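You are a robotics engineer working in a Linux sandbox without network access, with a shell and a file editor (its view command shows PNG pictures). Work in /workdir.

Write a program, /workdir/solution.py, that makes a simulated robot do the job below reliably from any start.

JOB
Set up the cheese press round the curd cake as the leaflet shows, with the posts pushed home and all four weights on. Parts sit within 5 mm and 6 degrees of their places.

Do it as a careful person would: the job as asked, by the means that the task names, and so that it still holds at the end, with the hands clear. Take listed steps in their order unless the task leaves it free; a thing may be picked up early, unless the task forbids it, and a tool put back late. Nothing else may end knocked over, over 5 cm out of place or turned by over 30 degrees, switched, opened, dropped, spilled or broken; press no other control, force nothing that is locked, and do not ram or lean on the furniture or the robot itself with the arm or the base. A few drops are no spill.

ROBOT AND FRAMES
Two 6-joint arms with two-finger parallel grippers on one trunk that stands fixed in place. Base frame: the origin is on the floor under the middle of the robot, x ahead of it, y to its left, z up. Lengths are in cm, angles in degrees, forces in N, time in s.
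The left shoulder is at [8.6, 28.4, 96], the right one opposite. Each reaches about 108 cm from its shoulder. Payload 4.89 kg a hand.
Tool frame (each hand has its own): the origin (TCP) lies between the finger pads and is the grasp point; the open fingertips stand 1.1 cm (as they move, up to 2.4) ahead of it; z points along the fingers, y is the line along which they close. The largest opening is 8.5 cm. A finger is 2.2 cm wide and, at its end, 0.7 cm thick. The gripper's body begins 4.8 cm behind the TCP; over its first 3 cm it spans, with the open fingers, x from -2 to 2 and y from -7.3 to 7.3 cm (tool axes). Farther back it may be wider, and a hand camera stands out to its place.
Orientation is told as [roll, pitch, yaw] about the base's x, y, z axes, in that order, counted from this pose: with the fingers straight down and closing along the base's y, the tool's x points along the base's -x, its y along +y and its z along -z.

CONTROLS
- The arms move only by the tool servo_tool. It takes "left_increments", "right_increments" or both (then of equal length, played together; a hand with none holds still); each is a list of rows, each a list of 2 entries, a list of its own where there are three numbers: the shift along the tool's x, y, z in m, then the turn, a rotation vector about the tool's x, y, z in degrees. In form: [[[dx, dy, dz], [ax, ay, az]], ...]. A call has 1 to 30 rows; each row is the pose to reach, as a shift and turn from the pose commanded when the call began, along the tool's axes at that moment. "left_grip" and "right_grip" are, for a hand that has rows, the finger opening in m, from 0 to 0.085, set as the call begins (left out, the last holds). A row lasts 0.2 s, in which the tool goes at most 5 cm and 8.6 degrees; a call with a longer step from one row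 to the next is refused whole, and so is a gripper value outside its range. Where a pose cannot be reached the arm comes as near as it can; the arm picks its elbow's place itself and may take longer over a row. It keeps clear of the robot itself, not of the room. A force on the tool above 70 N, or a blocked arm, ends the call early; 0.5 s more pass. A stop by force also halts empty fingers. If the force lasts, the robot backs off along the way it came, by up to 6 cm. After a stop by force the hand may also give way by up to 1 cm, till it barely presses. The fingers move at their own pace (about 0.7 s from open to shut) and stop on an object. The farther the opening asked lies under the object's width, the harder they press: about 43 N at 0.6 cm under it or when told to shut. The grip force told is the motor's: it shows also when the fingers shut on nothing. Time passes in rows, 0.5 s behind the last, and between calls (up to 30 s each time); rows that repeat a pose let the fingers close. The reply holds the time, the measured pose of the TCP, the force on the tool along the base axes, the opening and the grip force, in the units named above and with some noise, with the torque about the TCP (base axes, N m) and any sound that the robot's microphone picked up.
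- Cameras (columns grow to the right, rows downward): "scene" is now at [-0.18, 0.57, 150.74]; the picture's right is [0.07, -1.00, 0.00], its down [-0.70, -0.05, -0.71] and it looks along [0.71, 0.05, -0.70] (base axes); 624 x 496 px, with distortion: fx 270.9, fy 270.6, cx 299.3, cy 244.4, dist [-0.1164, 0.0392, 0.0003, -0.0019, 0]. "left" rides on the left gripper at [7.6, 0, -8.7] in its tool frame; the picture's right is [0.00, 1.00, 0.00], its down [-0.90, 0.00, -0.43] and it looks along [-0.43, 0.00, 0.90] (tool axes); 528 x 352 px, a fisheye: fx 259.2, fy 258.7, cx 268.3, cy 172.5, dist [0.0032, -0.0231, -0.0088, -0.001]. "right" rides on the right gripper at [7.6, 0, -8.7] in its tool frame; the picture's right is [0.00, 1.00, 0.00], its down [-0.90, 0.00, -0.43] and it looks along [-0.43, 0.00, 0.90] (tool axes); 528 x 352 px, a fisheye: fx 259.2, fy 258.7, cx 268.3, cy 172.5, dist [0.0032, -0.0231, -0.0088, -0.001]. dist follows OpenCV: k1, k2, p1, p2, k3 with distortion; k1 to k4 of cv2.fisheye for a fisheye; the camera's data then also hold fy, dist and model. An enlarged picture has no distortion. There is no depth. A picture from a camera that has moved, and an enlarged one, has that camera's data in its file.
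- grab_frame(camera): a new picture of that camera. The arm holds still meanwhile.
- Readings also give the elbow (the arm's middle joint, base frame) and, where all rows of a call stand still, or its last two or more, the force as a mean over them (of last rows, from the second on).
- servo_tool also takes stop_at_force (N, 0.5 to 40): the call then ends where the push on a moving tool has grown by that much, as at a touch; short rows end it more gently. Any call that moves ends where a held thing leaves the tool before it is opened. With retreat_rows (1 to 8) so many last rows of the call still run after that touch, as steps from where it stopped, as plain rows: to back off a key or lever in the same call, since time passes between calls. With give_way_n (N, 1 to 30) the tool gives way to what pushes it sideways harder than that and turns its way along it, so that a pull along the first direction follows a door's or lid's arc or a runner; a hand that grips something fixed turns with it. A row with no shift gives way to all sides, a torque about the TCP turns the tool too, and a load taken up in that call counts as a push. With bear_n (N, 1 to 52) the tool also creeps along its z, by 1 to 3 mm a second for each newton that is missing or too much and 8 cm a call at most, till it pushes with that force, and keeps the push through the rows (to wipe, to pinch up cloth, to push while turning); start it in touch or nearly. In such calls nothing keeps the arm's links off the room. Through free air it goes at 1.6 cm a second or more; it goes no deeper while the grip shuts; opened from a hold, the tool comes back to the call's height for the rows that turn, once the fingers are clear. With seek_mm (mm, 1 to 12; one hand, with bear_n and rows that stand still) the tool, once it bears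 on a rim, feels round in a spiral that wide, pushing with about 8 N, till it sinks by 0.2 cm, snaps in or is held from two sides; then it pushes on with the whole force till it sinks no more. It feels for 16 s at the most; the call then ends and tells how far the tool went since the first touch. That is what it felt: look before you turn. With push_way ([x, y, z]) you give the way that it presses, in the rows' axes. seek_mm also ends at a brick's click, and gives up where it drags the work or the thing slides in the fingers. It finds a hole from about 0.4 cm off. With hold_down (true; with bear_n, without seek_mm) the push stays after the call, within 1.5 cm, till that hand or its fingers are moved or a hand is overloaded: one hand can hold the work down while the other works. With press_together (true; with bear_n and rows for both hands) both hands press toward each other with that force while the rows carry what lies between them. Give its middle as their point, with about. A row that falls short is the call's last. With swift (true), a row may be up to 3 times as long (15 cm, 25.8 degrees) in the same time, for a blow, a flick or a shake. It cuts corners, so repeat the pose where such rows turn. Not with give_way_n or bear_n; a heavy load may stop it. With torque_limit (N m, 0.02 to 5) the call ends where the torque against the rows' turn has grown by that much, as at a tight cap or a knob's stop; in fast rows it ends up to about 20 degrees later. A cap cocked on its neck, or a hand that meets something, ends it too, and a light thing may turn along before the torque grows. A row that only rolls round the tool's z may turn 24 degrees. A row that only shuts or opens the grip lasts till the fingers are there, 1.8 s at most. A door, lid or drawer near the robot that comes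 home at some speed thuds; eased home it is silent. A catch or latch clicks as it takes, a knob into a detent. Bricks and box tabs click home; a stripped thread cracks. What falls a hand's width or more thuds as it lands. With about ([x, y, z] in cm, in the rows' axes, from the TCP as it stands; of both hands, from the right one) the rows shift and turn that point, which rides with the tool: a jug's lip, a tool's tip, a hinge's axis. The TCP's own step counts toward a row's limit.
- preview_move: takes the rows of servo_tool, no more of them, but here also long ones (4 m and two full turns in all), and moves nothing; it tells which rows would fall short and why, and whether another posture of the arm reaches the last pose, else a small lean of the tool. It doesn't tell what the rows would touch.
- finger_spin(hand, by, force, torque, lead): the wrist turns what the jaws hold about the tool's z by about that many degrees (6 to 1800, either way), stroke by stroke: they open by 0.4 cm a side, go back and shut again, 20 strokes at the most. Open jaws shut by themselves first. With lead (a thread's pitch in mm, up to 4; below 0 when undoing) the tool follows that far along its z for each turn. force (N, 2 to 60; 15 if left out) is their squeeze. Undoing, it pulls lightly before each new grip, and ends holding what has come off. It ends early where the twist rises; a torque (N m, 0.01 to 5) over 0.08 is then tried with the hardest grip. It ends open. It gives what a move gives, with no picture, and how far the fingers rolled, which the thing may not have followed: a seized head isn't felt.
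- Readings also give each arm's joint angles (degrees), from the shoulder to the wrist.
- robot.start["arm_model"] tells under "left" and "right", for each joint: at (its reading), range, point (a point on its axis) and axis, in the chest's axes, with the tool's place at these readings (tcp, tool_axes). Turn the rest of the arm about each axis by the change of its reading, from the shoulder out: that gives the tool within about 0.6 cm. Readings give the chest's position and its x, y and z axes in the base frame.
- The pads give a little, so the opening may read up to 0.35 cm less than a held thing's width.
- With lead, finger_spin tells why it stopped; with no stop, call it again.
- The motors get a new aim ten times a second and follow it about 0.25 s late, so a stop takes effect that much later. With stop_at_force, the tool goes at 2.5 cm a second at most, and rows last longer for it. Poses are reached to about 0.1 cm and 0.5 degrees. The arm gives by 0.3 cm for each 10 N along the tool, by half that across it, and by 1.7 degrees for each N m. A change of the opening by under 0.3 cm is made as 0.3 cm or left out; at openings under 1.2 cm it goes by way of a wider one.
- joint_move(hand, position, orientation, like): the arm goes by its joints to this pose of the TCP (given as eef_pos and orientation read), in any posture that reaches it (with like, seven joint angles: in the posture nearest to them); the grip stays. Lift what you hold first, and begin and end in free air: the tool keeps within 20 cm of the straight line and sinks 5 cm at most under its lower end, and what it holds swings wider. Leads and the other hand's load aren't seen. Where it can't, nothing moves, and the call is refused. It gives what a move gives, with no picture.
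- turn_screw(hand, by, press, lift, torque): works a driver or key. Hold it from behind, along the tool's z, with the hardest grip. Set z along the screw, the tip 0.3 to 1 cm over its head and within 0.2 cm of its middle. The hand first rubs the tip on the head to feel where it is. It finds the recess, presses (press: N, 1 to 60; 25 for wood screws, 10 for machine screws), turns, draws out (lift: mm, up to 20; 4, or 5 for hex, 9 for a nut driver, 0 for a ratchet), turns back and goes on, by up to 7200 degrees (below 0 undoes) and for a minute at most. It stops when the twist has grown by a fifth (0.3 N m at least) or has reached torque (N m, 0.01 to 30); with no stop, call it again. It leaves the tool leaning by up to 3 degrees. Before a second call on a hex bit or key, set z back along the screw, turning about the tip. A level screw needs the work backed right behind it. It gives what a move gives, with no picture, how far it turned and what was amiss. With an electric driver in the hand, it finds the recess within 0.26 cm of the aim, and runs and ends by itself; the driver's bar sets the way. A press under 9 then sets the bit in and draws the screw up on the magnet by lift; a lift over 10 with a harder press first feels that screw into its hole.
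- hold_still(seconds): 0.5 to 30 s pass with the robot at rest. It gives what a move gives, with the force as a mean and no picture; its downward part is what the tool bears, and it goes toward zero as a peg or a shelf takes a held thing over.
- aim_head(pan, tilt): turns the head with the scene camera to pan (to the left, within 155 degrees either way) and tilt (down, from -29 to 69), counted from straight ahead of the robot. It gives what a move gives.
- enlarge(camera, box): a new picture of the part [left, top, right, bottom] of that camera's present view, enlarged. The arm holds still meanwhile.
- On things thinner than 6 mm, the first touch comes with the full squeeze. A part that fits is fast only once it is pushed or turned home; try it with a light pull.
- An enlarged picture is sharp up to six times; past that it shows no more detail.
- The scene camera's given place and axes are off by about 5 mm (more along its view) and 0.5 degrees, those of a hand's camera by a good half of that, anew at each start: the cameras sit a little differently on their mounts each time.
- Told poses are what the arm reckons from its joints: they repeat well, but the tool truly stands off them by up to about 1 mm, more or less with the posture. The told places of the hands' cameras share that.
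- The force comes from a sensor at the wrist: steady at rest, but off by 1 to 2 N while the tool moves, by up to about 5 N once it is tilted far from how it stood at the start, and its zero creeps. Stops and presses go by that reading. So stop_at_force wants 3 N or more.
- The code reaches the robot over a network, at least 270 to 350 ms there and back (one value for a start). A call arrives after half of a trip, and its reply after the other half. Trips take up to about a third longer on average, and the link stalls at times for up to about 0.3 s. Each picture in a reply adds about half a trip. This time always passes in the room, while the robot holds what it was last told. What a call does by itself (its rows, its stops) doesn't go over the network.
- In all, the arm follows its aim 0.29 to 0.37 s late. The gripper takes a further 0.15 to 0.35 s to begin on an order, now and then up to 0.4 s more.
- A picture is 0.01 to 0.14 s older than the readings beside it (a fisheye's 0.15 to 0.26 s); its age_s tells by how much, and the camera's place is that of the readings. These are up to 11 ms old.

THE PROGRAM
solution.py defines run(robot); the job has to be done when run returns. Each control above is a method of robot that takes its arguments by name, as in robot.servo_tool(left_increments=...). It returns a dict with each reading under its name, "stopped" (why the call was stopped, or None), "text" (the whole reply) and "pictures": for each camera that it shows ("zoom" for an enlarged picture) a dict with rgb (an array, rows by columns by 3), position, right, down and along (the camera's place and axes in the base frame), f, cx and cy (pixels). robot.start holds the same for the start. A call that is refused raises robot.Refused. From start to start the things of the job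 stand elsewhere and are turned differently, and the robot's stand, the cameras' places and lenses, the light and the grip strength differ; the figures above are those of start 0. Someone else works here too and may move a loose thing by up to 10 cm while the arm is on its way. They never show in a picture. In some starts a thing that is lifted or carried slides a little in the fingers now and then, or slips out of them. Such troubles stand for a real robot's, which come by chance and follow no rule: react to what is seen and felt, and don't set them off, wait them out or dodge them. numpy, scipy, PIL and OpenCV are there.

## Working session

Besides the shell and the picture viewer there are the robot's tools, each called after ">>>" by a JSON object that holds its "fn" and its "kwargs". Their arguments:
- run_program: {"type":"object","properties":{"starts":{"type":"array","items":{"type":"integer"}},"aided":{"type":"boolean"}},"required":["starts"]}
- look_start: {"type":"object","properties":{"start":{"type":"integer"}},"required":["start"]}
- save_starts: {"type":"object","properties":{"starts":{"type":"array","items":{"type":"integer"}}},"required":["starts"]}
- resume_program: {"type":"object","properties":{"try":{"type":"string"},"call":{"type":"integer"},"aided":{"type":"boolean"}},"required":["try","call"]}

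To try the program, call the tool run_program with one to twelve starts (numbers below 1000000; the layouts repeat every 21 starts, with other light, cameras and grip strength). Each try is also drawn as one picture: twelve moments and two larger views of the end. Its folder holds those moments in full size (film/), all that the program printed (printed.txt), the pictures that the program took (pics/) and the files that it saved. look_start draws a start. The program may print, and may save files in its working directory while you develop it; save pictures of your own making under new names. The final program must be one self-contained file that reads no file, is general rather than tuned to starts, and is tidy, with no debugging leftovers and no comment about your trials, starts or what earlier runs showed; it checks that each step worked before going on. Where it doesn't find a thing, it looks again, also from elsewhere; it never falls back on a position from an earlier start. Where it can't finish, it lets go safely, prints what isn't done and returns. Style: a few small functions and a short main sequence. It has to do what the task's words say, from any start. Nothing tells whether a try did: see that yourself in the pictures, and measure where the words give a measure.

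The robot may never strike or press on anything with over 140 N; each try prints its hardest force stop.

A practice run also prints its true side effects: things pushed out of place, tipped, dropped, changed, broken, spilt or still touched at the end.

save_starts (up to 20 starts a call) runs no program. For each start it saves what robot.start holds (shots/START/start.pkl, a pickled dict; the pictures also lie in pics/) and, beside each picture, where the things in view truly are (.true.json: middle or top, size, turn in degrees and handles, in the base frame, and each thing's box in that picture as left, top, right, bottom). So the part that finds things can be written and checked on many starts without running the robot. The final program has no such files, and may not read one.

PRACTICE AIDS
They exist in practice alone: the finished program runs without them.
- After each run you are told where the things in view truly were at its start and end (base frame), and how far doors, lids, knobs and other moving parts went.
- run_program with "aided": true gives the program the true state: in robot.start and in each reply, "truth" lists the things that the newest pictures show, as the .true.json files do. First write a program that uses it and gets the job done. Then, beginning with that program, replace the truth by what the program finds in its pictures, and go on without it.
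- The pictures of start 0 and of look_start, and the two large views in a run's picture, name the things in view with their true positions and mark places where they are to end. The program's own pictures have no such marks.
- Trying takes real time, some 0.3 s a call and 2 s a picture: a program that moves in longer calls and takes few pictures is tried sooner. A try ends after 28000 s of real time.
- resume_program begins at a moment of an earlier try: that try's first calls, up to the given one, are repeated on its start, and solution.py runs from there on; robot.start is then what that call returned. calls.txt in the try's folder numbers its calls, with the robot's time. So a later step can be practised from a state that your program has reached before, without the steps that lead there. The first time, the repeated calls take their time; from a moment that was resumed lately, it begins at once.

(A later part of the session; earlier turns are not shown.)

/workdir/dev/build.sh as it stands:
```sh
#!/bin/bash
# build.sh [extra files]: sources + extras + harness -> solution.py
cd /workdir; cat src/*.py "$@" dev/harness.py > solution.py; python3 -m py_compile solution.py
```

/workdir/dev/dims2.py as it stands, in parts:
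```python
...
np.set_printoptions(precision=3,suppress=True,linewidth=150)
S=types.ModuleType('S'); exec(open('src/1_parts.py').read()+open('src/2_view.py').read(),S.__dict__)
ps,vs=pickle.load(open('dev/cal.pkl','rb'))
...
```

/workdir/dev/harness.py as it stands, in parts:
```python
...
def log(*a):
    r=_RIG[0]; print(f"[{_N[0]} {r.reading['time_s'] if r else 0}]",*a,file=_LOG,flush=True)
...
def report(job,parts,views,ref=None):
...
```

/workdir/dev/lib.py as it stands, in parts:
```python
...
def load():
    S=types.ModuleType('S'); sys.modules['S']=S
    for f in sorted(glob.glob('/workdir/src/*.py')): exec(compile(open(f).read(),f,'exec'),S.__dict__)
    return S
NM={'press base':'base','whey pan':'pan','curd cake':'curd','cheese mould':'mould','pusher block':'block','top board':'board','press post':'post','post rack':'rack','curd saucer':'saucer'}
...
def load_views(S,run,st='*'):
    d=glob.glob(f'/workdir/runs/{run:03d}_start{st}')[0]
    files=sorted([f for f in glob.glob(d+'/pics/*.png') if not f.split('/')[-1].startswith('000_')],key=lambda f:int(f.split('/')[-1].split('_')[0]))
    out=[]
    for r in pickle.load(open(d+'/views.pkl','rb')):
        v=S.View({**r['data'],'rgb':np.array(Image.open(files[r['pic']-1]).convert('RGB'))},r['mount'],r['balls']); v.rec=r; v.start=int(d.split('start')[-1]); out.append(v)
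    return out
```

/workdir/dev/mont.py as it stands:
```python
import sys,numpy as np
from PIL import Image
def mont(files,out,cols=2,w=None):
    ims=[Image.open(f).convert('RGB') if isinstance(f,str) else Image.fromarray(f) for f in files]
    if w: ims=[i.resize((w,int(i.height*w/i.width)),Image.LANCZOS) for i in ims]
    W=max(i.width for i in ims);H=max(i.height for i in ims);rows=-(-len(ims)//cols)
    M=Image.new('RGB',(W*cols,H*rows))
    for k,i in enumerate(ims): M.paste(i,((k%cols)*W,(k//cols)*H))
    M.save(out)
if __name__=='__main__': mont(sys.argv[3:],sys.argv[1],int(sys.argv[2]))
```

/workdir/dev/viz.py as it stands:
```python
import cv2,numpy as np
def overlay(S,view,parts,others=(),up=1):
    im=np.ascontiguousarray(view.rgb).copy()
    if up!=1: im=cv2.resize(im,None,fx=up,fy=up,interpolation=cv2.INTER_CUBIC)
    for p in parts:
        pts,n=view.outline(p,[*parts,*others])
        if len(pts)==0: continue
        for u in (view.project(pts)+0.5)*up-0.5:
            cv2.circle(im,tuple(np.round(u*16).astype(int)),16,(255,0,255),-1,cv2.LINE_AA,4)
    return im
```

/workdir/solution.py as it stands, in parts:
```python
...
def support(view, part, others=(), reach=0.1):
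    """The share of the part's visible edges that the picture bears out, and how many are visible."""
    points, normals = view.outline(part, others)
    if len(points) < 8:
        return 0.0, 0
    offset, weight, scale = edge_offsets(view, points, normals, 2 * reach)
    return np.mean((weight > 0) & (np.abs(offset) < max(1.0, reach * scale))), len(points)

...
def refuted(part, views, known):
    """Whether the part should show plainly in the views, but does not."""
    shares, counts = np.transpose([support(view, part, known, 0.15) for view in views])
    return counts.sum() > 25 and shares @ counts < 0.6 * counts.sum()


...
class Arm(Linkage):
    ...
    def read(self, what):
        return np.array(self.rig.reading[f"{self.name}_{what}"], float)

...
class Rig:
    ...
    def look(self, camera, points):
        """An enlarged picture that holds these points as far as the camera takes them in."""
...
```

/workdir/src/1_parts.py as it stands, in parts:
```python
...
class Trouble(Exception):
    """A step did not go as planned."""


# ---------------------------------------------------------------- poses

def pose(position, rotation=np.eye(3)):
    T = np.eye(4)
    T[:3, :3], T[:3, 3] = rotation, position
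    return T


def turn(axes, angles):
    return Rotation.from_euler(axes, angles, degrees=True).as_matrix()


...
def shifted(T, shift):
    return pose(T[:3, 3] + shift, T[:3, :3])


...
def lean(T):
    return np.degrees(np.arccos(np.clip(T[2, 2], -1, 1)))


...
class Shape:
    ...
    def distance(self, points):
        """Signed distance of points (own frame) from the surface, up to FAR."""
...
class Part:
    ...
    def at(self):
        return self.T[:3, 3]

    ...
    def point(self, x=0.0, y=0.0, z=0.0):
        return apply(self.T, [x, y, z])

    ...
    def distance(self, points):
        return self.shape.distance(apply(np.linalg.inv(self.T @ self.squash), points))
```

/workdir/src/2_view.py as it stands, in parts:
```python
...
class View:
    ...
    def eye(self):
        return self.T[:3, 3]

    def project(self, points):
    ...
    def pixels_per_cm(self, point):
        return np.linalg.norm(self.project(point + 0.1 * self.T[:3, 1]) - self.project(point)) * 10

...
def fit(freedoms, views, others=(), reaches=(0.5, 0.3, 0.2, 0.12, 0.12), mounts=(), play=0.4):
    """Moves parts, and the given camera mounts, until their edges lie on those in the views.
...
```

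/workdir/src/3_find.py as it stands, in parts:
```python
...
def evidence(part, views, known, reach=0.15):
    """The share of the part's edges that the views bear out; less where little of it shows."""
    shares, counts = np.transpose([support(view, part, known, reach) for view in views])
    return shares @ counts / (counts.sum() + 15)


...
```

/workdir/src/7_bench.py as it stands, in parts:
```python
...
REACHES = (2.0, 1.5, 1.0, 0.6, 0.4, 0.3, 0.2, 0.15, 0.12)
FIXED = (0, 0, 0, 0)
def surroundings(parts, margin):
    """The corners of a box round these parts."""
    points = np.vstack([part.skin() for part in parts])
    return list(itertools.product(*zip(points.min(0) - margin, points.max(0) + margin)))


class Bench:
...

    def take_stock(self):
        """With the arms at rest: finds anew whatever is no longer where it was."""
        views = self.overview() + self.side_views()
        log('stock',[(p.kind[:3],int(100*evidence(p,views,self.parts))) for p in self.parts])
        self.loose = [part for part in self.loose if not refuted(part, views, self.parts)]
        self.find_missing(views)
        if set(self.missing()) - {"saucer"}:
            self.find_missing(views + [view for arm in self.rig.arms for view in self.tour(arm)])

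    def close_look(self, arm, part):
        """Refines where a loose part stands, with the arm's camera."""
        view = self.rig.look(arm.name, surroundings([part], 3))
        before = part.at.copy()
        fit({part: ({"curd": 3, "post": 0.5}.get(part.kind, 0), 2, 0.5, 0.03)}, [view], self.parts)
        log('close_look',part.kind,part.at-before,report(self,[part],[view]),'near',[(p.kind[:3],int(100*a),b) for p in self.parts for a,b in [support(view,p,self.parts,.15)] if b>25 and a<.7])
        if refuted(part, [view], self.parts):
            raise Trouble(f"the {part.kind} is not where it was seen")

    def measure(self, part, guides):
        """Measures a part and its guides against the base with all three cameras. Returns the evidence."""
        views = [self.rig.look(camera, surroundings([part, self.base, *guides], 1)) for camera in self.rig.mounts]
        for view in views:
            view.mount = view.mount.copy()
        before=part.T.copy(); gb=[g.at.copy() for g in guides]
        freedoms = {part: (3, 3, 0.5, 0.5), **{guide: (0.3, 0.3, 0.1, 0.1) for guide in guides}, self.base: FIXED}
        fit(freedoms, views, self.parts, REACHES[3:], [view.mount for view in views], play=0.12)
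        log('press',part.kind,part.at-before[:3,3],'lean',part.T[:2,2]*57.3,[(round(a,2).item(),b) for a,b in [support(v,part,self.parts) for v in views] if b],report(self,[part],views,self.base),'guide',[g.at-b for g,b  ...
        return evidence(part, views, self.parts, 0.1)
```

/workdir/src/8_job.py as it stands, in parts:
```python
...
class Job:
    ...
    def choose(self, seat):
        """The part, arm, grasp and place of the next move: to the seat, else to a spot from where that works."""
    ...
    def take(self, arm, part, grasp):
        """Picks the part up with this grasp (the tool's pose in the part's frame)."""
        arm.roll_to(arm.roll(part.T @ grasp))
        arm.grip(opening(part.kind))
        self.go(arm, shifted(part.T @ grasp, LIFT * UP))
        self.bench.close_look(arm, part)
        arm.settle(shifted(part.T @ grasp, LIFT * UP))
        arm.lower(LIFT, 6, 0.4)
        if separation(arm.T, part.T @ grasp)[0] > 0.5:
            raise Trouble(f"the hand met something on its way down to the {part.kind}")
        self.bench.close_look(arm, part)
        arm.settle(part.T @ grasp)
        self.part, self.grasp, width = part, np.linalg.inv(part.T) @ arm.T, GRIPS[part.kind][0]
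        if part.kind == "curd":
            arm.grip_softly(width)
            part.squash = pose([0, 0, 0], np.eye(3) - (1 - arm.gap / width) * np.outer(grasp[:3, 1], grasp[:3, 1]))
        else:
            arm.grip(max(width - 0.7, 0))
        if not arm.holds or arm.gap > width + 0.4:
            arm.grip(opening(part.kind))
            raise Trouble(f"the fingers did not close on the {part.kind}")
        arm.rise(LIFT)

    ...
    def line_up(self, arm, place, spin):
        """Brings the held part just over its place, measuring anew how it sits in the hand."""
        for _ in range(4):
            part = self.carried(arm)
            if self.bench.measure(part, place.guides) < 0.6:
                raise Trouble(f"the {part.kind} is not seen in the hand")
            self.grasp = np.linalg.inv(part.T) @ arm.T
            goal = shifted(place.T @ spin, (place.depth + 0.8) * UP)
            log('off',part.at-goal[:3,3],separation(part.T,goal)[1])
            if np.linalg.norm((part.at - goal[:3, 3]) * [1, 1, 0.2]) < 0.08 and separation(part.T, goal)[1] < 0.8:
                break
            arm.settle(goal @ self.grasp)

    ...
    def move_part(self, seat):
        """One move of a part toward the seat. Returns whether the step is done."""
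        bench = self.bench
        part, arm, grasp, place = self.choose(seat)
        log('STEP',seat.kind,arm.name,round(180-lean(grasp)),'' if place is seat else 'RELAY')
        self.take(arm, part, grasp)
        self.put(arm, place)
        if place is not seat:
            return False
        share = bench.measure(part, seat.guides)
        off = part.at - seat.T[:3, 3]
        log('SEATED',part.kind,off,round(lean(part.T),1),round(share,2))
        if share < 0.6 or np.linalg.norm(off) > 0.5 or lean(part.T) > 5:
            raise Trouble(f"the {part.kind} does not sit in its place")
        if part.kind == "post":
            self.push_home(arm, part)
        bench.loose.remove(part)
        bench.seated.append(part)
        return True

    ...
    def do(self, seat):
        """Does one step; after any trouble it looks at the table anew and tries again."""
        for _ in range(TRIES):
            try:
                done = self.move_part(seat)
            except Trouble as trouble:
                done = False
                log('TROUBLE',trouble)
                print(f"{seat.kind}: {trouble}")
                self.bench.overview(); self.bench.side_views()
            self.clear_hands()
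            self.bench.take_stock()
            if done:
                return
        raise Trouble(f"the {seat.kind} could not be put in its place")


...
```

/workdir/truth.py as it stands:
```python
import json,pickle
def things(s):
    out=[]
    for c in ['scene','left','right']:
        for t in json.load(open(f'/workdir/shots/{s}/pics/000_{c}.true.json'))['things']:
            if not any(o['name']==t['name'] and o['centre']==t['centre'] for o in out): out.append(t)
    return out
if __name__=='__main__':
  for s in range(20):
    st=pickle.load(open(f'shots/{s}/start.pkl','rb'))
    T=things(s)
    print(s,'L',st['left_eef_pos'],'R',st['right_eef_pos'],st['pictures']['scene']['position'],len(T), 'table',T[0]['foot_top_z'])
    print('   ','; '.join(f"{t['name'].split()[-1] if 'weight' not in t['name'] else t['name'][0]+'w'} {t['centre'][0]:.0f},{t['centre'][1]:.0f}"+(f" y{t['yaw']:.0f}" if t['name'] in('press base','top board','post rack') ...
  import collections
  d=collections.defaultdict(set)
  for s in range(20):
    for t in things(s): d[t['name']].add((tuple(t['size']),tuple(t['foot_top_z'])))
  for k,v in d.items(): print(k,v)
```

```bash
cd /workdir && cat > dev/crop.py <<'EOF'
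from lib import *
# crop.py run start kind idx... : crops round the part of that kind nearest to the base axis, plain above and with outline below
S=load(); vs=load_views(S,int(sys.argv[1]),sys.argv[2]); kind=sys.argv[3]; A=[];B=[]
for i in map(int,sys.argv[4:]):
    v=vs[i]; ps=[S.Part(k,T) for k,T in v.rec['parts']]
    tools=[t[0][:3,3] for t in v.rec['tools'].values()]
    p=min((p for p in ps if p.kind==kind),key=lambda p:min(np.linalg.norm(p.middle-t) for t in tools))
    c=v.project(p.middle); h=v.pixels_per_cm(p.middle)*(max(p.shape.extent,p.shape.height/2)*1.5+.5); up=170/h
    for L,im in ((A,cv2.resize(v.rgb,None,fx=up,fy=up,interpolation=cv2.INTER_CUBIC)),(B,overlay(S,v,[p],ps,up))):
        im=cv2.copyMakeBorder(im,200,200,200,200,0); x,y=(c*up+200).astype(int); L.append(im[max(y-170,0):y+170,max(x-170,0):x+170])
mont(A+B,'pics/m.png',len(A))
EOF
python3 dev/crop.py 15 5 "small weight" 261 262 263 270
```

```text
(no output)
```

View /workdir/pics/m.png

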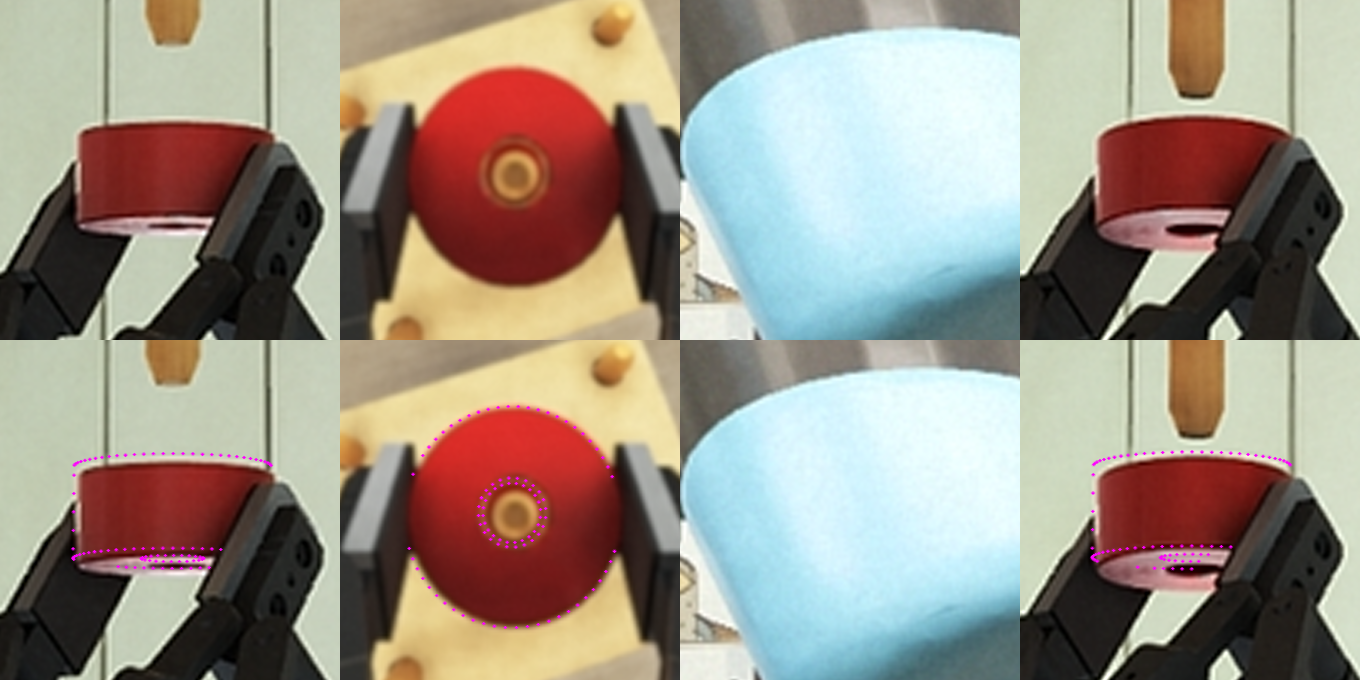

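```bash
cd /workdir && cat > dev/mtest.py <<'EOF'
from lib import *
S=load(); S.log=lambda *a:None
def cases(run,st):
    vs=load_views(S,run,st); prev=None
    for i,v in enumerate(vs[:-2]):
        if v.rec['camera']=='left' and v.rec['tag'].startswith('measure<line_up') and vs[i-1].rec['tag'].startswith('close_look'):
            views=vs[i:i+3]; ps=[S.Part(k,T.copy()) for k,T in v.rec['parts']]
            tool,gap=v.rec['tools'][vs[i-1].rec['camera']]
            p=min(ps,key=lambda p:p.distance(tool[None,:3,3])[0])
            if p.kind=='curd':
                g=(np.linalg.inv(p.T)@tool)[:3,1]; p.squash=S.pose([0,0,0],np.eye(3)-(1-gap/5.6)*np.outer(g,g))
            base=[q for q in ps if q.kind=='base'][0]
            gk={s[0]:s[3] for s in S.STEPS}[p.kind]
            guides=[q for q in ps if q.kind==gk and np.linalg.norm((q.at-base.at)[:2])<10]
            T=views[2].rec['truth'] or []
            def err(q,T=T):
                c=[q.point(z=(4.1 if q.kind=='base' else q.shape.height)/2)-t['centre'] for t in T if NM.get(t['name'],t['name'])==q.kind]
                return min(c,key=np.linalg.norm) if c else np.zeros(3)*np.nan
            yield views,ps,p,base,guides,tool,err
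if __name__=='__main__':
  for st in sys.argv[2:]:
    for views,ps,p,base,guides,tool,err in cases(int(sys.argv[1]),st):
        if p.kind in('post','board','pan'): continue
        T0=p.T.copy(); G0=[g.T.copy() for g in guides]; M0=[v.mount.copy() for v in views]; out=[]
        for ln,re in ((0,S.REACHES[3:]),(4,S.REACHES[2:])):
            p.T=T0.copy()
            for g,T in zip(guides,G0): g.T=T.copy()
            for v,m in zip(views,M0): v.mount=m.copy()
            S.fit({p:(ln,3,.5,.5),**{g:(.3,.3,.1,.1) for g in guides},base:S.FIXED},views,ps,re,[v.mount for v in views],play=.12)
            out.append(f"ev{S.evidence(p,views,ps,.1):.2f} e{np.linalg.norm((err(p)-err(base))[:2]):.2f} l{S.lean(p.T):.1f}")
        print(st,p.kind[:3],' | '.join(out))
EOF
(python3 dev/mtest.py 15 2 3 > /tmp/a.txt & python3 dev/mtest.py 15 5 6 > /tmp/b.txt; wait); cat /tmp/a.txt /tmp/b.txt | sort -k2,2 -s | paste - -
```

```text
2 blo ev0.86 e0.04 l0.3 | ev0.88 e0.04 l0.1	3 blo ev0.92 e0.15 l0.2 | ev0.92 e0.15 l0.3
5 blo ev0.91 e0.04 l0.2 | ev0.90 e0.04 l0.9	6 blo ev0.90 e0.04 l0.1 | ev0.92 e0.02 l0.7
2 cur ev0.83 e0.07 l0.1 | ev0.83 e0.08 l0.8	3 cur ev0.88 e0.07 l0.2 | ev0.87 e0.08 l1.2
5 cur ev0.83 e0.01 l0.2 | ev0.84 e0.04 l1.6	6 cur ev0.88 e0.08 l0.5 | ev0.80 e0.42 l3.1
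6 cur ev0.86 e0.05 l0.1 | ev0.86 e0.07 l1.3	2 fol ev0.82 e0.09 l0.4 | ev0.82 e0.10 l0.5
3 fol ev0.88 e0.16 l0.4 | ev0.88 e0.15 l0.4	5 fol ev0.89 e0.05 l0.1 | ev0.89 e0.04 l0.6
6 fol ev0.91 e0.04 l0.3 | ev0.91 e0.04 l0.6	2 lar ev0.88 e0.07 l0.2 | ev0.90 e0.07 l0.7
2 lar ev0.87 e0.07 l0.3 | ev0.89 e0.06 l1.4	3 lar ev0.87 e0.05 l0.3 | ev0.86 e0.04 l0.7
3 lar ev0.88 e0.06 l0.1 | ev0.87 e0.05 l1.7	5 lar ev0.88 e0.06 l0.3 | ev0.90 e0.07 l0.6
5 lar ev0.84 e0.05 l0.4 | ev0.87 e0.05 l0.6	6 lar ev0.92 e0.02 l0.1 | ev0.91 e0.01 l0.7
6 lar ev0.84 e0.09 l0.2 | ev0.84 e0.09 l0.4	2 mou ev0.93 e0.10 l0.2 | ev0.95 e0.10 l0.7
3 mou ev0.92 e0.10 l0.4 | ev0.92 e0.11 l0.6	5 mou ev0.91 e0.03 l0.1 | ev0.90 e0.04 l0.6
6 mou ev0.95 e0.07 l0.3 | ev0.95 e0.08 l0.3	2 sma ev0.90 e0.10 l0.2 | ev0.90 e0.10 l0.8
2 sma ev0.87 e0.07 l0.3 | ev0.89 e0.05 l0.5	3 sma ev0.86 e0.04 l0.2 | ev0.88 e0.02 l2.8
3 sma ev0.88 e0.08 l0.1 | ev0.87 e0.06 l2.6	5 sma ev0.90 e0.05 l0.1 | ev0.91 e0.05 l1.1
5 sma ev0.86 e0.10 l0.2 | ev0.87 e0.16 l3.7	5 sma ev0.91 e0.10 l0.3 | ev0.90 e0.11 l1.7
6 sma ev0.91 e0.03 l0.0 | ev0.91 e0.04 l2.3	6 sma ev0.90 e0.00 l0.3 | ev0.89 e0.06 l5.4
```

```bash
cd /workdir && cat > dev/mtest2.py <<'EOF'
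from mtest import *
rng=np.random.default_rng(1); res={}
for st in sys.argv[2:]:
    for views,ps,p,base,guides,tool,err in cases(int(sys.argv[1]),st):
        T0=p.T.copy(); G0=[g.T.copy() for g in guides]; M0=[v.mount.copy() for v in views]
        big=p.kind in('post','board','pan','mould')
        for ang,dz in ((0,.6),(5,.4),(10,1)):
            T1=S.shifted(tool@S.pose([0,0,0],S.turn('y',ang*rng.choice([-1,1])))@np.linalg.inv(tool)@T0,dz*S.UP); r=[]
            for ln,re in ((3*big,S.REACHES[3:]),(6,S.REACHES[1:])):
                p.T=T1.copy()
                for g,T in zip(guides,G0): g.T=T.copy()
                for v,m in zip(views,M0): v.mount=m.copy()
                S.fit({p:(ln,3,.7,.7),**{g:(.3,.3,.1,.1) for g in guides},base:S.FIXED},views,ps,re,[v.mount for v in views],play=.12)
                r.append((S.evidence(p,views,ps,.1),np.linalg.norm((err(p)-err(base))[:2]),abs(p.at[2]-T0[2,3]),S.lean(p.T)))
            c=r[1] if r[1][0]>r[0][0]+.05 else r[0]
            res.setdefault((ang,p.kind[:3]),[]).append(f"{c[0]:.2f}/{c[1]:.1f}/{c[2]:.1f}/{c[3]:.0f}")
for k in sorted(res): print(k,' '.join(res[k][:6]))
EOF
python3 dev/mtest2.py 15 5 6
```

```text
(0, 'blo') 0.91/0.0/0.2/0 0.90/0.0/0.1/0
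(0, 'boa') 0.96/0.1/0.0/1 0.95/0.0/0.0/0 0.95/0.1/0.0/0
(0, 'cur') 0.82/0.0/0.2/0 0.87/0.1/0.1/1 0.87/0.0/0.1/0
(0, 'fol') 0.89/0.0/0.0/0 0.91/0.0/0.0/0
(0, 'lar') 0.89/0.1/0.1/0 0.84/0.1/0.1/0 0.92/0.0/0.1/0 0.86/0.1/0.1/0
(0, 'mou') 0.88/0.1/0.1/1 0.95/0.1/0.1/0
(0, 'pan') 0.87/0.1/0.1/0 0.90/0.0/0.2/2
(0, 'pos') 0.92/0.0/0.0/1 0.91/0.1/0.0/1 0.86/0.1/0.0/0 0.88/0.1/0.0/1 0.91/0.1/0.0/0 0.90/0.0/0.0/0
(0, 'sma') 0.90/0.1/0.1/0 0.87/0.1/0.1/0 0.91/0.1/0.2/0 0.91/0.0/0.0/0 0.90/0.0/0.2/0
(5, 'blo') 0.90/0.0/0.2/1 0.92/0.0/0.1/1
(5, 'boa') 0.96/0.1/0.0/1 0.95/0.0/0.0/0 0.95/0.1/0.0/0
(5, 'cur') 0.80/0.1/0.2/5 0.83/0.2/0.2/5 0.83/0.1/0.1/5
(5, 'fol') 0.91/0.0/0.0/1 0.91/0.0/0.0/1
(5, 'lar') 0.91/0.1/0.1/1 0.86/0.0/0.1/0 0.90/0.0/0.1/1 0.83/0.1/0.3/5
(5, 'mou') 0.89/0.0/0.1/1 0.95/0.1/0.1/0
(5, 'pan') 0.88/0.0/0.1/0 0.90/0.1/0.2/2
(5, 'pos') 0.93/0.0/0.0/1 0.91/0.2/0.0/1 0.64/0.6/0.4/4 0.67/0.6/0.0/4 0.91/0.1/0.0/0 0.63/0.6/0.1/4
(5, 'sma') 0.91/0.1/0.1/2 0.87/0.2/0.0/5 0.85/0.2/0.2/5 0.89/0.1/0.0/5 0.84/0.1/0.3/5
(10, 'blo') 0.90/0.0/0.2/1 0.87/0.2/0.1/4
(10, 'boa') 0.40/0.8/0.6/8 0.49/0.4/0.1/5 0.95/0.1/0.0/0
(10, 'cur') 0.79/0.3/0.1/3 0.81/0.3/0.3/2 0.86/0.1/0.1/1
(10, 'fol') 0.88/0.0/0.0/1 0.90/0.0/0.0/1
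(10, 'lar') 0.91/0.1/0.1/1 0.86/0.1/0.1/1 0.90/0.0/0.1/1 0.84/0.1/0.2/1
(10, 'mou') 0.90/0.0/0.1/1 0.95/0.1/0.2/0
(10, 'pan') 0.62/0.0/0.4/7 0.90/0.0/0.2/2
(10, 'pos') 0.51/1.0/1.6/8 0.53/1.0/1.1/8 0.68/0.8/2.0/7 0.48/1.3/1.4/7 0.53/1.5/1.1/9 0.55/1.3/0.7/10
(10, 'sma') 0.74/0.1/0.3/11 0.86/0.2/0.1/7 0.90/0.1/0.2/1 0.89/0.1/0.1/3 0.91/0.0/0.2/1
```

```bash
cd /workdir && python3 - <<'EOF'
def sub(f,a,b):
    s=open(f).read(); assert s.count(a)==1,(f,a,s.count(a)); open(f,'w').write(s.replace(a,b))
f='src/7_bench.py'
s=open(f).read()
i=s.index('    def measure(self')
s=s[:i]+'''    def measure(self, part, guides, grasp):
        """Measures a part and its guides against the base with all three cameras. Returns the evidence.

        A small part's lean shows badly, so it is changed only if nothing else fits the pictures.
        """
        views = [self.rig.look(camera, surroundings([part, self.base, *guides], 1)) for camera in self.rig.mounts]
        for view in views:
            view.mount = view.mount.copy()
        mounts, tool = [view.mount for view in views], part.T @ grasp
        before=part.T.copy(); gb=[g.at.copy() for g in guides]
        freedoms = {part: (3 * (max(part.shape.extent, part.shape.height / 2) > 3), 3, 0.5, 0.5),
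                    **{guide: (0.3, 0.3, 0.1, 0.1) for guide in guides}, self.base: FIXED}
        fit(freedoms, views, self.parts, REACHES[3:], mounts, play=0.12)
        if refuted(self.base, views, self.parts):
            raise Trouble("the base is not where it was seen")
        share, best = evidence(part, views, self.parts, 0.1), part.T
        share0=share
        for pitch in (0, 5, -5, 10, -10, 16, -16) if share < 0.78 else ():
            part.T = tool @ pose([0, 0, 0], turn("y", pitch)) @ np.linalg.inv(grasp)
            fit({part: (6, 6, 0.7, 0.7)}, views, self.parts, REACHES[1:])
            if evidence(part, views, self.parts, 0.1) > share + 0.05:
                share, best = evidence(part, views, self.parts, 0.1), part.T
        part.T = best
        log('press',part.kind,part.at-before[:3,3],'lean',part.T[:2,2]*57.3,[(round(a,2).item(),b) for a,b in [support(v,part,self.parts) for v in views] if b],report(self,[part],views,self.base),'guide',*[g.at-b for g,b in zip(guides[:1],gb)],'base',round(evidence(self.base,views,self.parts),2),f'SEARCHED {share0:.2f} {share:.2f}' if share0<.78 else '')
        return share

'''
open(f,'w').write(s)
sub(f,'''    def take_stock(self):
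        """With the arms at rest: finds anew whatever is no longer where it was."""''','''    def take_stock(self, doubted):
        """With the arms at rest: finds anew the doubted part and whatever is no longer where it was."""''')
sub(f,'''[part for part in self.loose if not refuted(part, views, self.parts)]''','''[part for part in self.loose if part is not doubted and not refuted(part, views, self.parts)]''')
sub(f,'''            raise Trouble(f"the {part.kind} is not where it was seen")''','''            raise Lost(f"the {part.kind} is not where it was seen")''')
sub('src/1_parts.py','''    """A step did not go as planned."""
''','''    """A step did not go as planned."""


class Lost(Trouble):
    """The part in question is not where it was thought to be."""
''')
f='src/8_job.py'
sub(f,'self.bench.measure(part, place.guides) < 0.6','self.bench.measure(part, place.guides, self.grasp) < 0.6')
sub(f,'bench.measure(part, seat.guides)','bench.measure(part, seat.guides, self.grasp)')
sub(f,'np.linalg.norm(off) > 0.5','np.linalg.norm(off) > 0.4')
sub(f,'''        part, arm, grasp, place = self.choose(seat)
''','''        part, arm, grasp, place = self.choose(seat)
        self.part = part
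''')
sub(f,'self.part, self.grasp, width = part, np.linalg.inv','self.grasp, width = np.linalg.inv')
sub(f,'''            try:
                done = self.move_part(seat)
            except Trouble as trouble:
                done = False
''','''            done, doubted = False, None
            try:
                done = self.move_part(seat)
            except Trouble as trouble:
                doubted = self.part if isinstance(trouble, Lost) else None
''')
sub(f,'self.bench.take_stock()','self.bench.take_stock(doubted)')
EOF
dev/build.sh
```

```text
(no output)
```

>>> {"fn": "run_program", "kwargs": {"starts": [0,4,7,10,14,15,17,19], "aided": true}}

```text
start 0: the program ran to its end; ended at 1494 s after 688 calls; force stops 0; side effects: press curd broken; picture: runs/016_start0/film.png
truly, at the start (base frame, cm): press base middle [85.9, 7.6, 76.0], turned -91.0 degrees; whey pan middle [71.5, 29.2, 75.0], turned 86.0 degrees; curd cake middle [96.9, 38.0, 76.5], turned -106.0 degrees; cheese mould middle [104.2, 57.2, 77.7], turned 101.0 degrees; follower middle [66.3, 10.0, 75.8], turned 15.0 degrees; pusher block middle [72.1, 18.4, 76.5], turned 69.0 degrees; top board middle [91.0, -18.4, 80.1], turned -86.0 degrees; large weight middle [68.7, -14.9, 75.4], turned -170.0 degrees; large weight middle [80.0, -33.8, 75.4], turned 74.0 degrees; small weight middle [74.0, -0.1, 75.0], turned -96.0 degrees; small weight middle [65.4, -2.4, 75.0], turned 80.0 degrees; press post middle [77.6, 50.5, 84.4], turned -125.0 degrees; press post middle [82.5, 47.0, 84.4], turned -125.0 degrees; press post middle [74.1, 45.6, 84.4], turned -125.0 degrees; press post middle [79.0, 42.1, 84.4], turned -125.0 degrees
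truly, at the end (base frame, cm): press base middle [85.9, 7.6, 76.0], turned -91.0 degrees; whey pan middle [85.9, 7.7, 78.2], turned 66.0 degrees; curd cake middle [85.9, 7.7, 80.4], turned -150.0 degrees; cheese mould middle [86.0, 7.7, 81.3], turned 75.0 degrees; follower middle [86.0, 7.6, 84.7], turned 45.0 degrees; pusher block middle [86.0, 7.6, 86.6], turned 63.0 degrees; top board middle [85.8, 7.7, 95.2], turned -91.0 degrees; large weight middle [85.8, 7.7, 92.0], turned -153.0 degrees; large weight middle [85.8, 7.7, 94.8], turned 103.0 degrees; small weight middle [85.8, 7.6, 99.3], turned -89.0 degrees; small weight middle [85.8, 7.7, 97.2], turned 92.0 degrees; press post middle [90.9, 1.0, 84.6], turned -163.0 degrees; press post middle [80.7, 1.1, 84.6], turned -157.0 degrees; press post middle [91.1, 14.2, 84.6], turned -151.0 degrees; press post middle [80.9, 14.3, 84.6], turned -145.0 degrees
pan: the pan is not where it was seen
curd: the curd does not sit in its place
follower: the follower has left the hand
done

start 4: the program ran to its end; ended at 1809 s after 763 calls; force stops 0; side effects: none; picture: runs/016_start4/film.png
truly, at the start (base frame, cm): press base middle [80.1, -6.5, 76.0], turned -93.0 degrees; whey pan middle [70.0, 11.6, 75.0], turned 95.0 degrees; curd cake middle [93.6, 17.8, 76.9], turned -104.0 degrees; cheese mould middle [69.5, 35.5, 77.7], turned -126.0 degrees; follower middle [66.7, 0.8, 75.8], turned -70.0 degrees; pusher block middle [97.5, -8.8, 76.5], turned 74.0 degrees; top board middle [93.4, -34.7, 80.1], turned -82.0 degrees; large weight middle [74.8, -30.3, 75.4], turned 89.0 degrees; large weight middle [62.5, -18.7, 75.4], turned -139.0 degrees; small weight middle [77.0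, -38.1, 75.0], turned 117.0 degrees; small weight middle [78.7, -22.4, 75.0], turned -171.0 degrees; press post middle [84.5, 37.0, 84.4], turned -102.0 degrees; press post middle [90.3, 35.8, 84.4], turned -102.0 degrees; press post middle [83.2, 31.1, 84.4], turned -102.0 degrees; press post middle [89.1, 29.9, 84.4], turned -102.0 degrees
truly, at the end (base frame, cm): press base middle [80.1, -6.5, 76.0], turned -93.0 degrees; whey pan middle [80.1, -6.4, 78.2], turned 84.0 degrees; curd cake middle [80.1, -6.4, 80.4], turned -121.0 degrees; cheese mould middle [80.1, -6.4, 81.3], turned -159.0 degrees; follower middle [80.1, -6.5, 84.7], turned -79.0 degrees; pusher block middle [80.1, -6.5, 86.6], turned 76.0 degrees; top board middle [93.4, -34.7, 80.1], turned -82.0 degrees; large weight middle [74.8, -30.3, 75.4], turned 89.0 degrees; large weight middle [62.5, -18.7, 75.4], turned -139.0 degrees; small weight middle [77.0, -38.1, 75.0], turned 117.0 degrees; small weight middle [78.7, -22.4, 75.0], turned -171.0 degrees; press post middle [84.8, -13.4, 84.6], turned -134.0 degrees; press post middle [75.4, 0.4, 84.6], turned -130.0 degrees; press post middle [85.6, -0.2, 84.6], turned -123.0 degrees; press post middle [60.1, 3.4, 74.7], turned -49.0 degrees
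pan: the pan is not where it was seen
post: the post does not sit in its place
post: no way was found to bring the post
post: no way was found to bring the post
post: no way was found to bring the post
post: no way was found to bring the post
post: no way was found to bring the post
post: no way was found to bring the post
GIVE UP the post could not be put in its place

start 7: the program ran to its end; ended at 1421 s after 658 calls; force stops 0; side effects: none; picture: runs/016_start7/film.png
truly, at the start (base frame, cm): press base middle [79.6, -8.5, 76.0], turned -99.0 degrees; whey pan middle [97.4, -3.3, 75.0], turned -12.0 degrees; curd cake middle [98.2, 31.4, 76.5], turned -64.0 degrees; cheese mould middle [70.4, 23.6, 77.7], turned -39.0 degrees; follower middle [64.6, 1.2, 75.8], turned -57.0 degrees; pusher block middle [75.1, 11.0, 76.5], turned -116.0 degrees; top board middle [89.4, -31.3, 80.1], turned 30.0 degrees; large weight middle [82.4, -46.3, 75.4], turned 0.0 degrees; large weight middle [71.8, -30.3, 75.4], turned 8.0 degrees; small weight middle [75.4, -62.5, 75.0], turned 114.0 degrees; small weight middle [80.5, -55.2, 75.0], turned -99.0 degrees; press post middle [80.0, 29.6, 84.4], turned -84.0 degrees; press post middle [86.0, 30.3, 84.4], turned -84.0 degrees; press post middle [80.7, 23.7, 84.4], turned -84.0 degrees; press post middle [86.7, 24.4, 84.4], turned -84.0 degrees
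truly, at the end (base frame, cm): press base middle [79.6, -8.5, 76.0], turned -99.0 degrees; whey pan middle [79.7, -8.5, 78.2], turned -16.0 degrees; curd cake middle [79.7, -8.6, 80.4], turned -91.0 degrees; cheese mould middle [79.6, -8.4, 81.3], turned -53.0 degrees; follower middle [79.7, -8.4, 84.7], turned -60.0 degrees; pusher block middle [79.7, -8.4, 86.6], turned -131.0 degrees; top board middle [79.6, -8.6, 95.2], turned 81.0 degrees; large weight middle [79.6, -8.5, 94.8], turned 27.0 degrees; large weight middle [79.6, -8.6, 92.0], turned 24.0 degrees; small weight middle [79.6, -8.5, 97.2], turned 159.0 degrees; small weight middle [79.6, -8.6, 99.3], turned -65.0 degrees; press post middle [85.7, -2.8, 84.6], turned -105.0 degrees; press post middle [75.6, -1.2, 84.6], turned -105.0 degrees; press post middle [83.7, -15.8, 84.6], turned -111.0 degrees; press post middle [73.6, -14.3, 84.6], turned -111.0 degrees
post: the post does not go down into its place
done

start 10: the program ran to its end; ended at 2861 s after 1079 calls; force stops 0; side effects: press curd broken; picture: runs/016_start10/film.png
truly, at the start (base frame, cm): press base middle [90.1, 3.2, 76.0], turned -54.0 degrees; whey pan middle [67.9, 21.9, 75.0], turned 94.0 degrees; curd cake middle [83.4, 20.4, 77.2], turned -141.0 degrees; cheese mould middle [68.3, 40.6, 77.7], turned 46.0 degrees; follower middle [71.5, -5.1, 75.8], turned -83.0 degrees; pusher block middle [66.3, 11.4, 76.5], turned -149.0 degrees; top board middle [90.1, -23.8, 80.1], turned -94.0 degrees; large weight middle [75.6, -21.5, 75.4], turned -108.0 degrees; large weight middle [73.9, -33.1, 75.4], turned -95.0 degrees; small weight middle [66.1, -33.2, 75.0], turned 10.0 degrees; small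 weight middle [71.2, -48.0, 75.0], turned -26.0 degrees; press post middle [85.8, 40.5, 84.4], turned -109.0 degrees; press post middle [91.5, 38.6, 84.4], turned -109.0 degrees; press post middle [83.8, 34.8, 84.4], turned -109.0 degrees; press post middle [89.5, 32.9, 84.4], turned -109.0 degrees; post rack middle [87.7, 36.7, 76.2], turned -109.0 degrees
truly, at the end (base frame, cm): press base middle [90.1, 3.2, 76.0], turned -54.0 degrees; whey pan middle [90.1, 3.2, 78.2], turned 76.0 degrees; curd cake middle [90.1, 3.2, 80.4], turned -151.0 degrees; cheese mould middle [90.1, 3.2, 81.3], turned 16.0 degrees; follower middle [90.1, 3.2, 84.7], turned -84.0 degrees; pusher block middle [90.0, 3.2, 86.6], turned -171.0 degrees; top board middle [90.1, 3.2, 95.2], turned -55.0 degrees; large weight middle [90.1, 3.1, 94.8], turned -90.0 degrees; large weight middle [90.1, 3.2, 92.0], turned -56.0 degrees; small weight middle [90.1, 3.2, 97.2], turned 39.0 degrees; small weight middle [90.2, 3.2, 99.3], turned 16.0 degrees; press post middle [90.4, 11.5, 84.6], turned -125.0 degrees; press post middle [82.1, 5.6, 84.6], turned -132.0 degrees; press post middle [98.1, 0.8, 84.6], turned -134.0 degrees; press post middle [89.8, -5.1, 84.6], turned -132.0 degrees
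board: the right arm did not get to its goal: stopped in row 8 (right hand): the held thing left the tool; the commanded pose is now the measured one
done

start 14: the program ran to its end; ended at 1308 s after 580 calls; force stops 0; side effects: none; picture: runs/016_start14/film.png
truly, at the start (base frame, cm): press base middle [91.6, -14.0, 76.0], turned -133.0 degrees; whey pan middle [71.3, 26.0, 75.0], turned -69.0 degrees; curd cake middle [88.8, 11.7, 76.9], turned -41.0 degrees; cheese mould middle [101.9, 22.0, 77.7], turned 105.0 degrees; follower middle [71.0, 6.6, 75.8], turned -12.0 degrees; pusher block middle [72.8, -8.8, 76.5], turned 34.0 degrees; top board middle [89.5, -38.0, 80.1], turned 12.0 degrees; large weight middle [72.6, -24.3, 75.4], turned -61.0 degrees; large weight middle [68.7, -37.3, 75.4], turned -145.0 degrees; small weight middle [90.9, -58.3, 75.0], turned -8.0 degrees; small weight middle [70.5, -52.7, 75.0], turned -48.0 degrees; press post middle [84.0, 32.0, 84.4], turned -90.0 degrees; press post middle [90.0, 32.0, 84.4], turned -90.0 degrees; press post middle [84.0, 26.0, 84.4], turned -90.0 degrees; press post middle [90.0, 26.0, 84.4], turned -90.0 degrees; curd saucer middle [82.8, 7.9, 74.3], turned -86.0 degrees
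truly, at the end (base frame, cm): press base middle [91.6, -14.0, 76.0], turned -133.0 degrees; whey pan middle [91.7, -13.9, 78.2], turned -103.0 degrees; curd cake middle [91.7, -13.9, 80.4], turned -54.0 degrees; cheese mould middle [91.6, -13.9, 81.3], turned 110.0 degrees; follower middle [91.7, -13.9, 84.7], turned -32.0 degrees; pusher block middle [91.7, -13.9, 86.6], turned 27.0 degrees; top board middle [91.5, -13.9, 95.2], turned 47.0 degrees; large weight middle [91.4, -13.9, 94.8], turned -50.0 degrees; large weight middle [91.5, -13.8, 92.0], turned -128.0 degrees; small weight middle [91.5, -13.9, 99.3], turned 20.0 degrees; small weight middle [91.4, -13.8, 97.2], turned -19.0 degrees; press post middle [92.4, -5.7, 84.6], turned -115.0 degrees; press post middle [83.3, -15.2, 84.6], turned -120.0 degrees; press post middle [99.8, -12.7, 84.6], turned -109.0 degrees; press post middle [90.7, -22.3, 84.6], turned -103.0 degrees
done

start 15: the program ran to its end; ended at 1353 s after 594 calls; force stops 0; side effects: none; picture: runs/016_start15/film.png
truly, at the start (base frame, cm): press base middle [89.4, 6.7, 76.0], turned -27.0 degrees; whey pan middle [68.6, 25.0, 75.0], turned -87.0 degrees; curd cake middle [98.4, 41.1, 76.5], turned 4.0 degrees; cheese mould middle [69.8, 38.8, 77.7], turned -162.0 degrees; follower middle [66.2, 14.0, 75.8], turned -110.0 degrees; pusher block middle [71.4, -14.0, 76.5], turned -33.0 degrees; top board middle [89.9, -17.2, 80.1], turned -55.0 degrees; large weight middle [71.6, -3.5, 75.4], turned 101.0 degrees; large weight middle [65.9, -26.7, 75.4], turned -114.0 degrees; small weight middle [97.8, -39.5, 75.0], turned -60.0 degrees; small weight middle [88.4, -36.3, 75.0], turned -135.0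 degrees; press post middle [82.9, 46.6, 84.4], turned -87.0 degrees; press post middle [88.9, 46.9, 84.4], turned -87.0 degrees; press post middle [83.2, 40.6, 84.4], turned -87.0 degrees; press post middle [89.2, 40.9, 84.4], turned -87.0 degrees; post rack middle [86.1, 43.7, 76.2], turned -87.0 degrees
truly, at the end (base frame, cm): press base middle [89.4, 6.7, 76.0], turned -27.0 degrees; whey pan middle [89.4, 6.6, 78.2], turned -94.0 degrees; curd cake middle [89.4, 6.6, 80.4], turned -5.0 degrees; cheese mould middle [89.4, 6.7, 81.3], turned 170.0 degrees; follower middle [89.5, 6.7, 84.7], turned -113.0 degrees; pusher block middle [89.6, 6.7, 86.6], turned -12.0 degrees; top board middle [89.4, 6.6, 95.2], turned -27.0 degrees; large weight middle [89.5, 6.6, 94.8], turned 110.0 degrees; large weight middle [89.4, 6.6, 92.0], turned -87.0 degrees; small weight middle [89.4, 6.7, 99.3], turned -33.0 degrees; small weight middle [89.4, 6.7, 97.2], turned -108.0 degrees; press post middle [97.6, 8.2, 84.6], turned -112.0 degrees; press post middle [85.9, 14.2, 84.6], turned -105.0 degrees; press post middle [92.9, -0.9, 84.6], turned -118.0 degrees; press post middle [81.2, 5.2, 84.6], turned -111.0 degrees
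done

start 17: the program ran to its end; ended at 751 s after 320 calls; force stops 0; side effects: none; picture: runs/016_start17/film.png
truly, at the start (base frame, cm): press base middle [79.4, 0.7, 76.0], turned 90.0 degrees; whey pan middle [68.7, 38.2, 75.0], turned 133.0 degrees; curd cake middle [87.1, 26.5, 76.9], turned 178.0 degrees; cheese mould middle [100.5, 44.5, 77.7], turned -139.0 degrees; follower middle [72.2, 20.2, 75.8], turned 80.0 degrees; pusher block middle [90.8, -4.1, 76.5], turned -99.0 degrees; top board middle [90.9, -20.7, 80.1], turned -77.0 degrees; large weight middle [65.8, -2.2, 75.4], turned 67.0 degrees; large weight middle [69.5, -24.8, 75.4], turned 167.0 degrees; small weight middle [70.8, -35.9, 75.0], turned 39.0 degrees; small weight middle [96.5, -38.1, 75.0], turned -43.0 degrees; press post middle [81.9, 50.3, 84.4], turned -105.0 degrees; press post middle [87.7, 48.7, 84.4], turned -105.0 degrees; press post middle [80.4, 44.5, 84.4], turned -105.0 degrees; press post middle [86.2, 42.9, 84.4], turned -105.0 degrees; post rack middle [84.0, 46.6, 76.2], turned -105.0 degrees
truly, at the end (base frame, cm): press base middle [79.4, 0.7, 76.0], turned 90.0 degrees; whey pan middle [79.4, 0.7, 78.2], turned 101.0 degrees; curd cake middle [79.5, 0.7, 80.4], turned 160.0 degrees; cheese mould middle [79.4, 0.8, 81.3], turned -158.0 degrees; follower middle [79.5, 0.8, 84.7], turned 68.0 degrees; pusher block middle [95.4, -5.0, 75.8], turned -113.0 degrees; top board middle [90.9, -20.7, 80.1], turned -77.0 degrees; large weight middle [65.8, -2.2, 75.4], turned 67.0 degrees; large weight middle [69.5, -24.8, 75.4], turned 167.0 degrees; small weight middle [70.8, -35.9, 75.0], turned 39.0 degrees; small weight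 middle [96.5, -38.1, 75.0], turned -43.0 degrees; press post middle [81.9, 50.3, 84.4], turned -105.0 degrees; press post middle [87.7, 48.7, 84.4], turned -105.0 degrees; press post middle [80.4, 44.5, 84.4], turned -105.0 degrees; press post middle [86.2, 42.9, 84.4], turned -105.0 degrees
block: the left arm did not get to its goal: stopped in row 9 (left hand): the held thing left the tool; the commanded pose is now the measured one
block: the block is not where it was seen
block: the block is not where it was seen
block: the block is not where it was seen
block: the block is not where it was seen
block: the block is not where it was seen
GIVE UP the block could not be put in its place

start 19: the program ran to its end; ended at 1585 s after 692 calls; force stops 0; side effects: none; picture: runs/016_start19/film.png
truly, at the start (base frame, cm): press base middle [93.4, -5.0, 76.0], turned 9.0 degrees; whey pan middle [73.0, 4.8, 75.0], turned -99.0 degrees; curd cake middle [102.3, 33.4, 76.5], turned 77.0 degrees; cheese mould middle [68.7, 20.7, 77.7], turned -11.0 degrees; follower middle [76.9, -15.2, 75.8], turned -20.0 degrees; pusher block middle [76.1, -6.1, 76.5], turned -144.0 degrees; top board middle [86.2, -33.2, 80.1], turned -8.0 degrees; large weight middle [67.8, -26.7, 75.4], turned -141.0 degrees; large weight middle [88.6, -53.1, 75.4], turned -159.0 degrees; small weight middle [70.9, -38.7, 75.0], turned -53.0 degrees; small weight middle [66.4, -50.2, 75.0], turned 106.0 degrees; press post middle [78.9, 36.5, 84.4], turned -89.0 degrees; press post middle [84.9, 36.6, 84.4], turned -89.0 degrees; press post middle [79.0, 30.5, 84.4], turned -89.0 degrees; press post middle [85.0, 30.6, 84.4], turned -89.0 degrees
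truly, at the end (base frame, cm): press base middle [93.4, -5.0, 76.0], turned 9.0 degrees; whey pan middle [93.5, -5.0, 78.2], turned -106.0 degrees; curd cake middle [93.4, -5.0, 80.4], turned 96.0 degrees; cheese mould middle [93.4, -4.9, 81.3], turned -32.0 degrees; follower middle [93.4, -4.9, 84.7], turned -12.0 degrees; pusher block middle [93.5, -4.9, 86.6], turned -148.0 degrees; top board middle [93.3, -5.0, 95.2], turned 9.0 degrees; large weight middle [93.3, -5.1, 92.0], turned -126.0 degrees; large weight middle [93.3, -5.0, 94.8], turned -126.0 degrees; small weight middle [93.3, -5.0, 99.3], turned -27.0 degrees; small weight middle [93.3, -5.1, 97.2], turned 144.0 degrees; press post middle [100.7, -9.1, 84.6], turned -105.0 degrees; press post middle [87.7, -11.0, 84.6], turned -117.0 degrees; press post middle [99.2, 1.0, 84.6], turned -104.0 degrees; press post middle [86.1, -0.9, 84.6], turned -111.0 degrees
curd: the curd has left the hand
post: the post does not go down into its place
done
```

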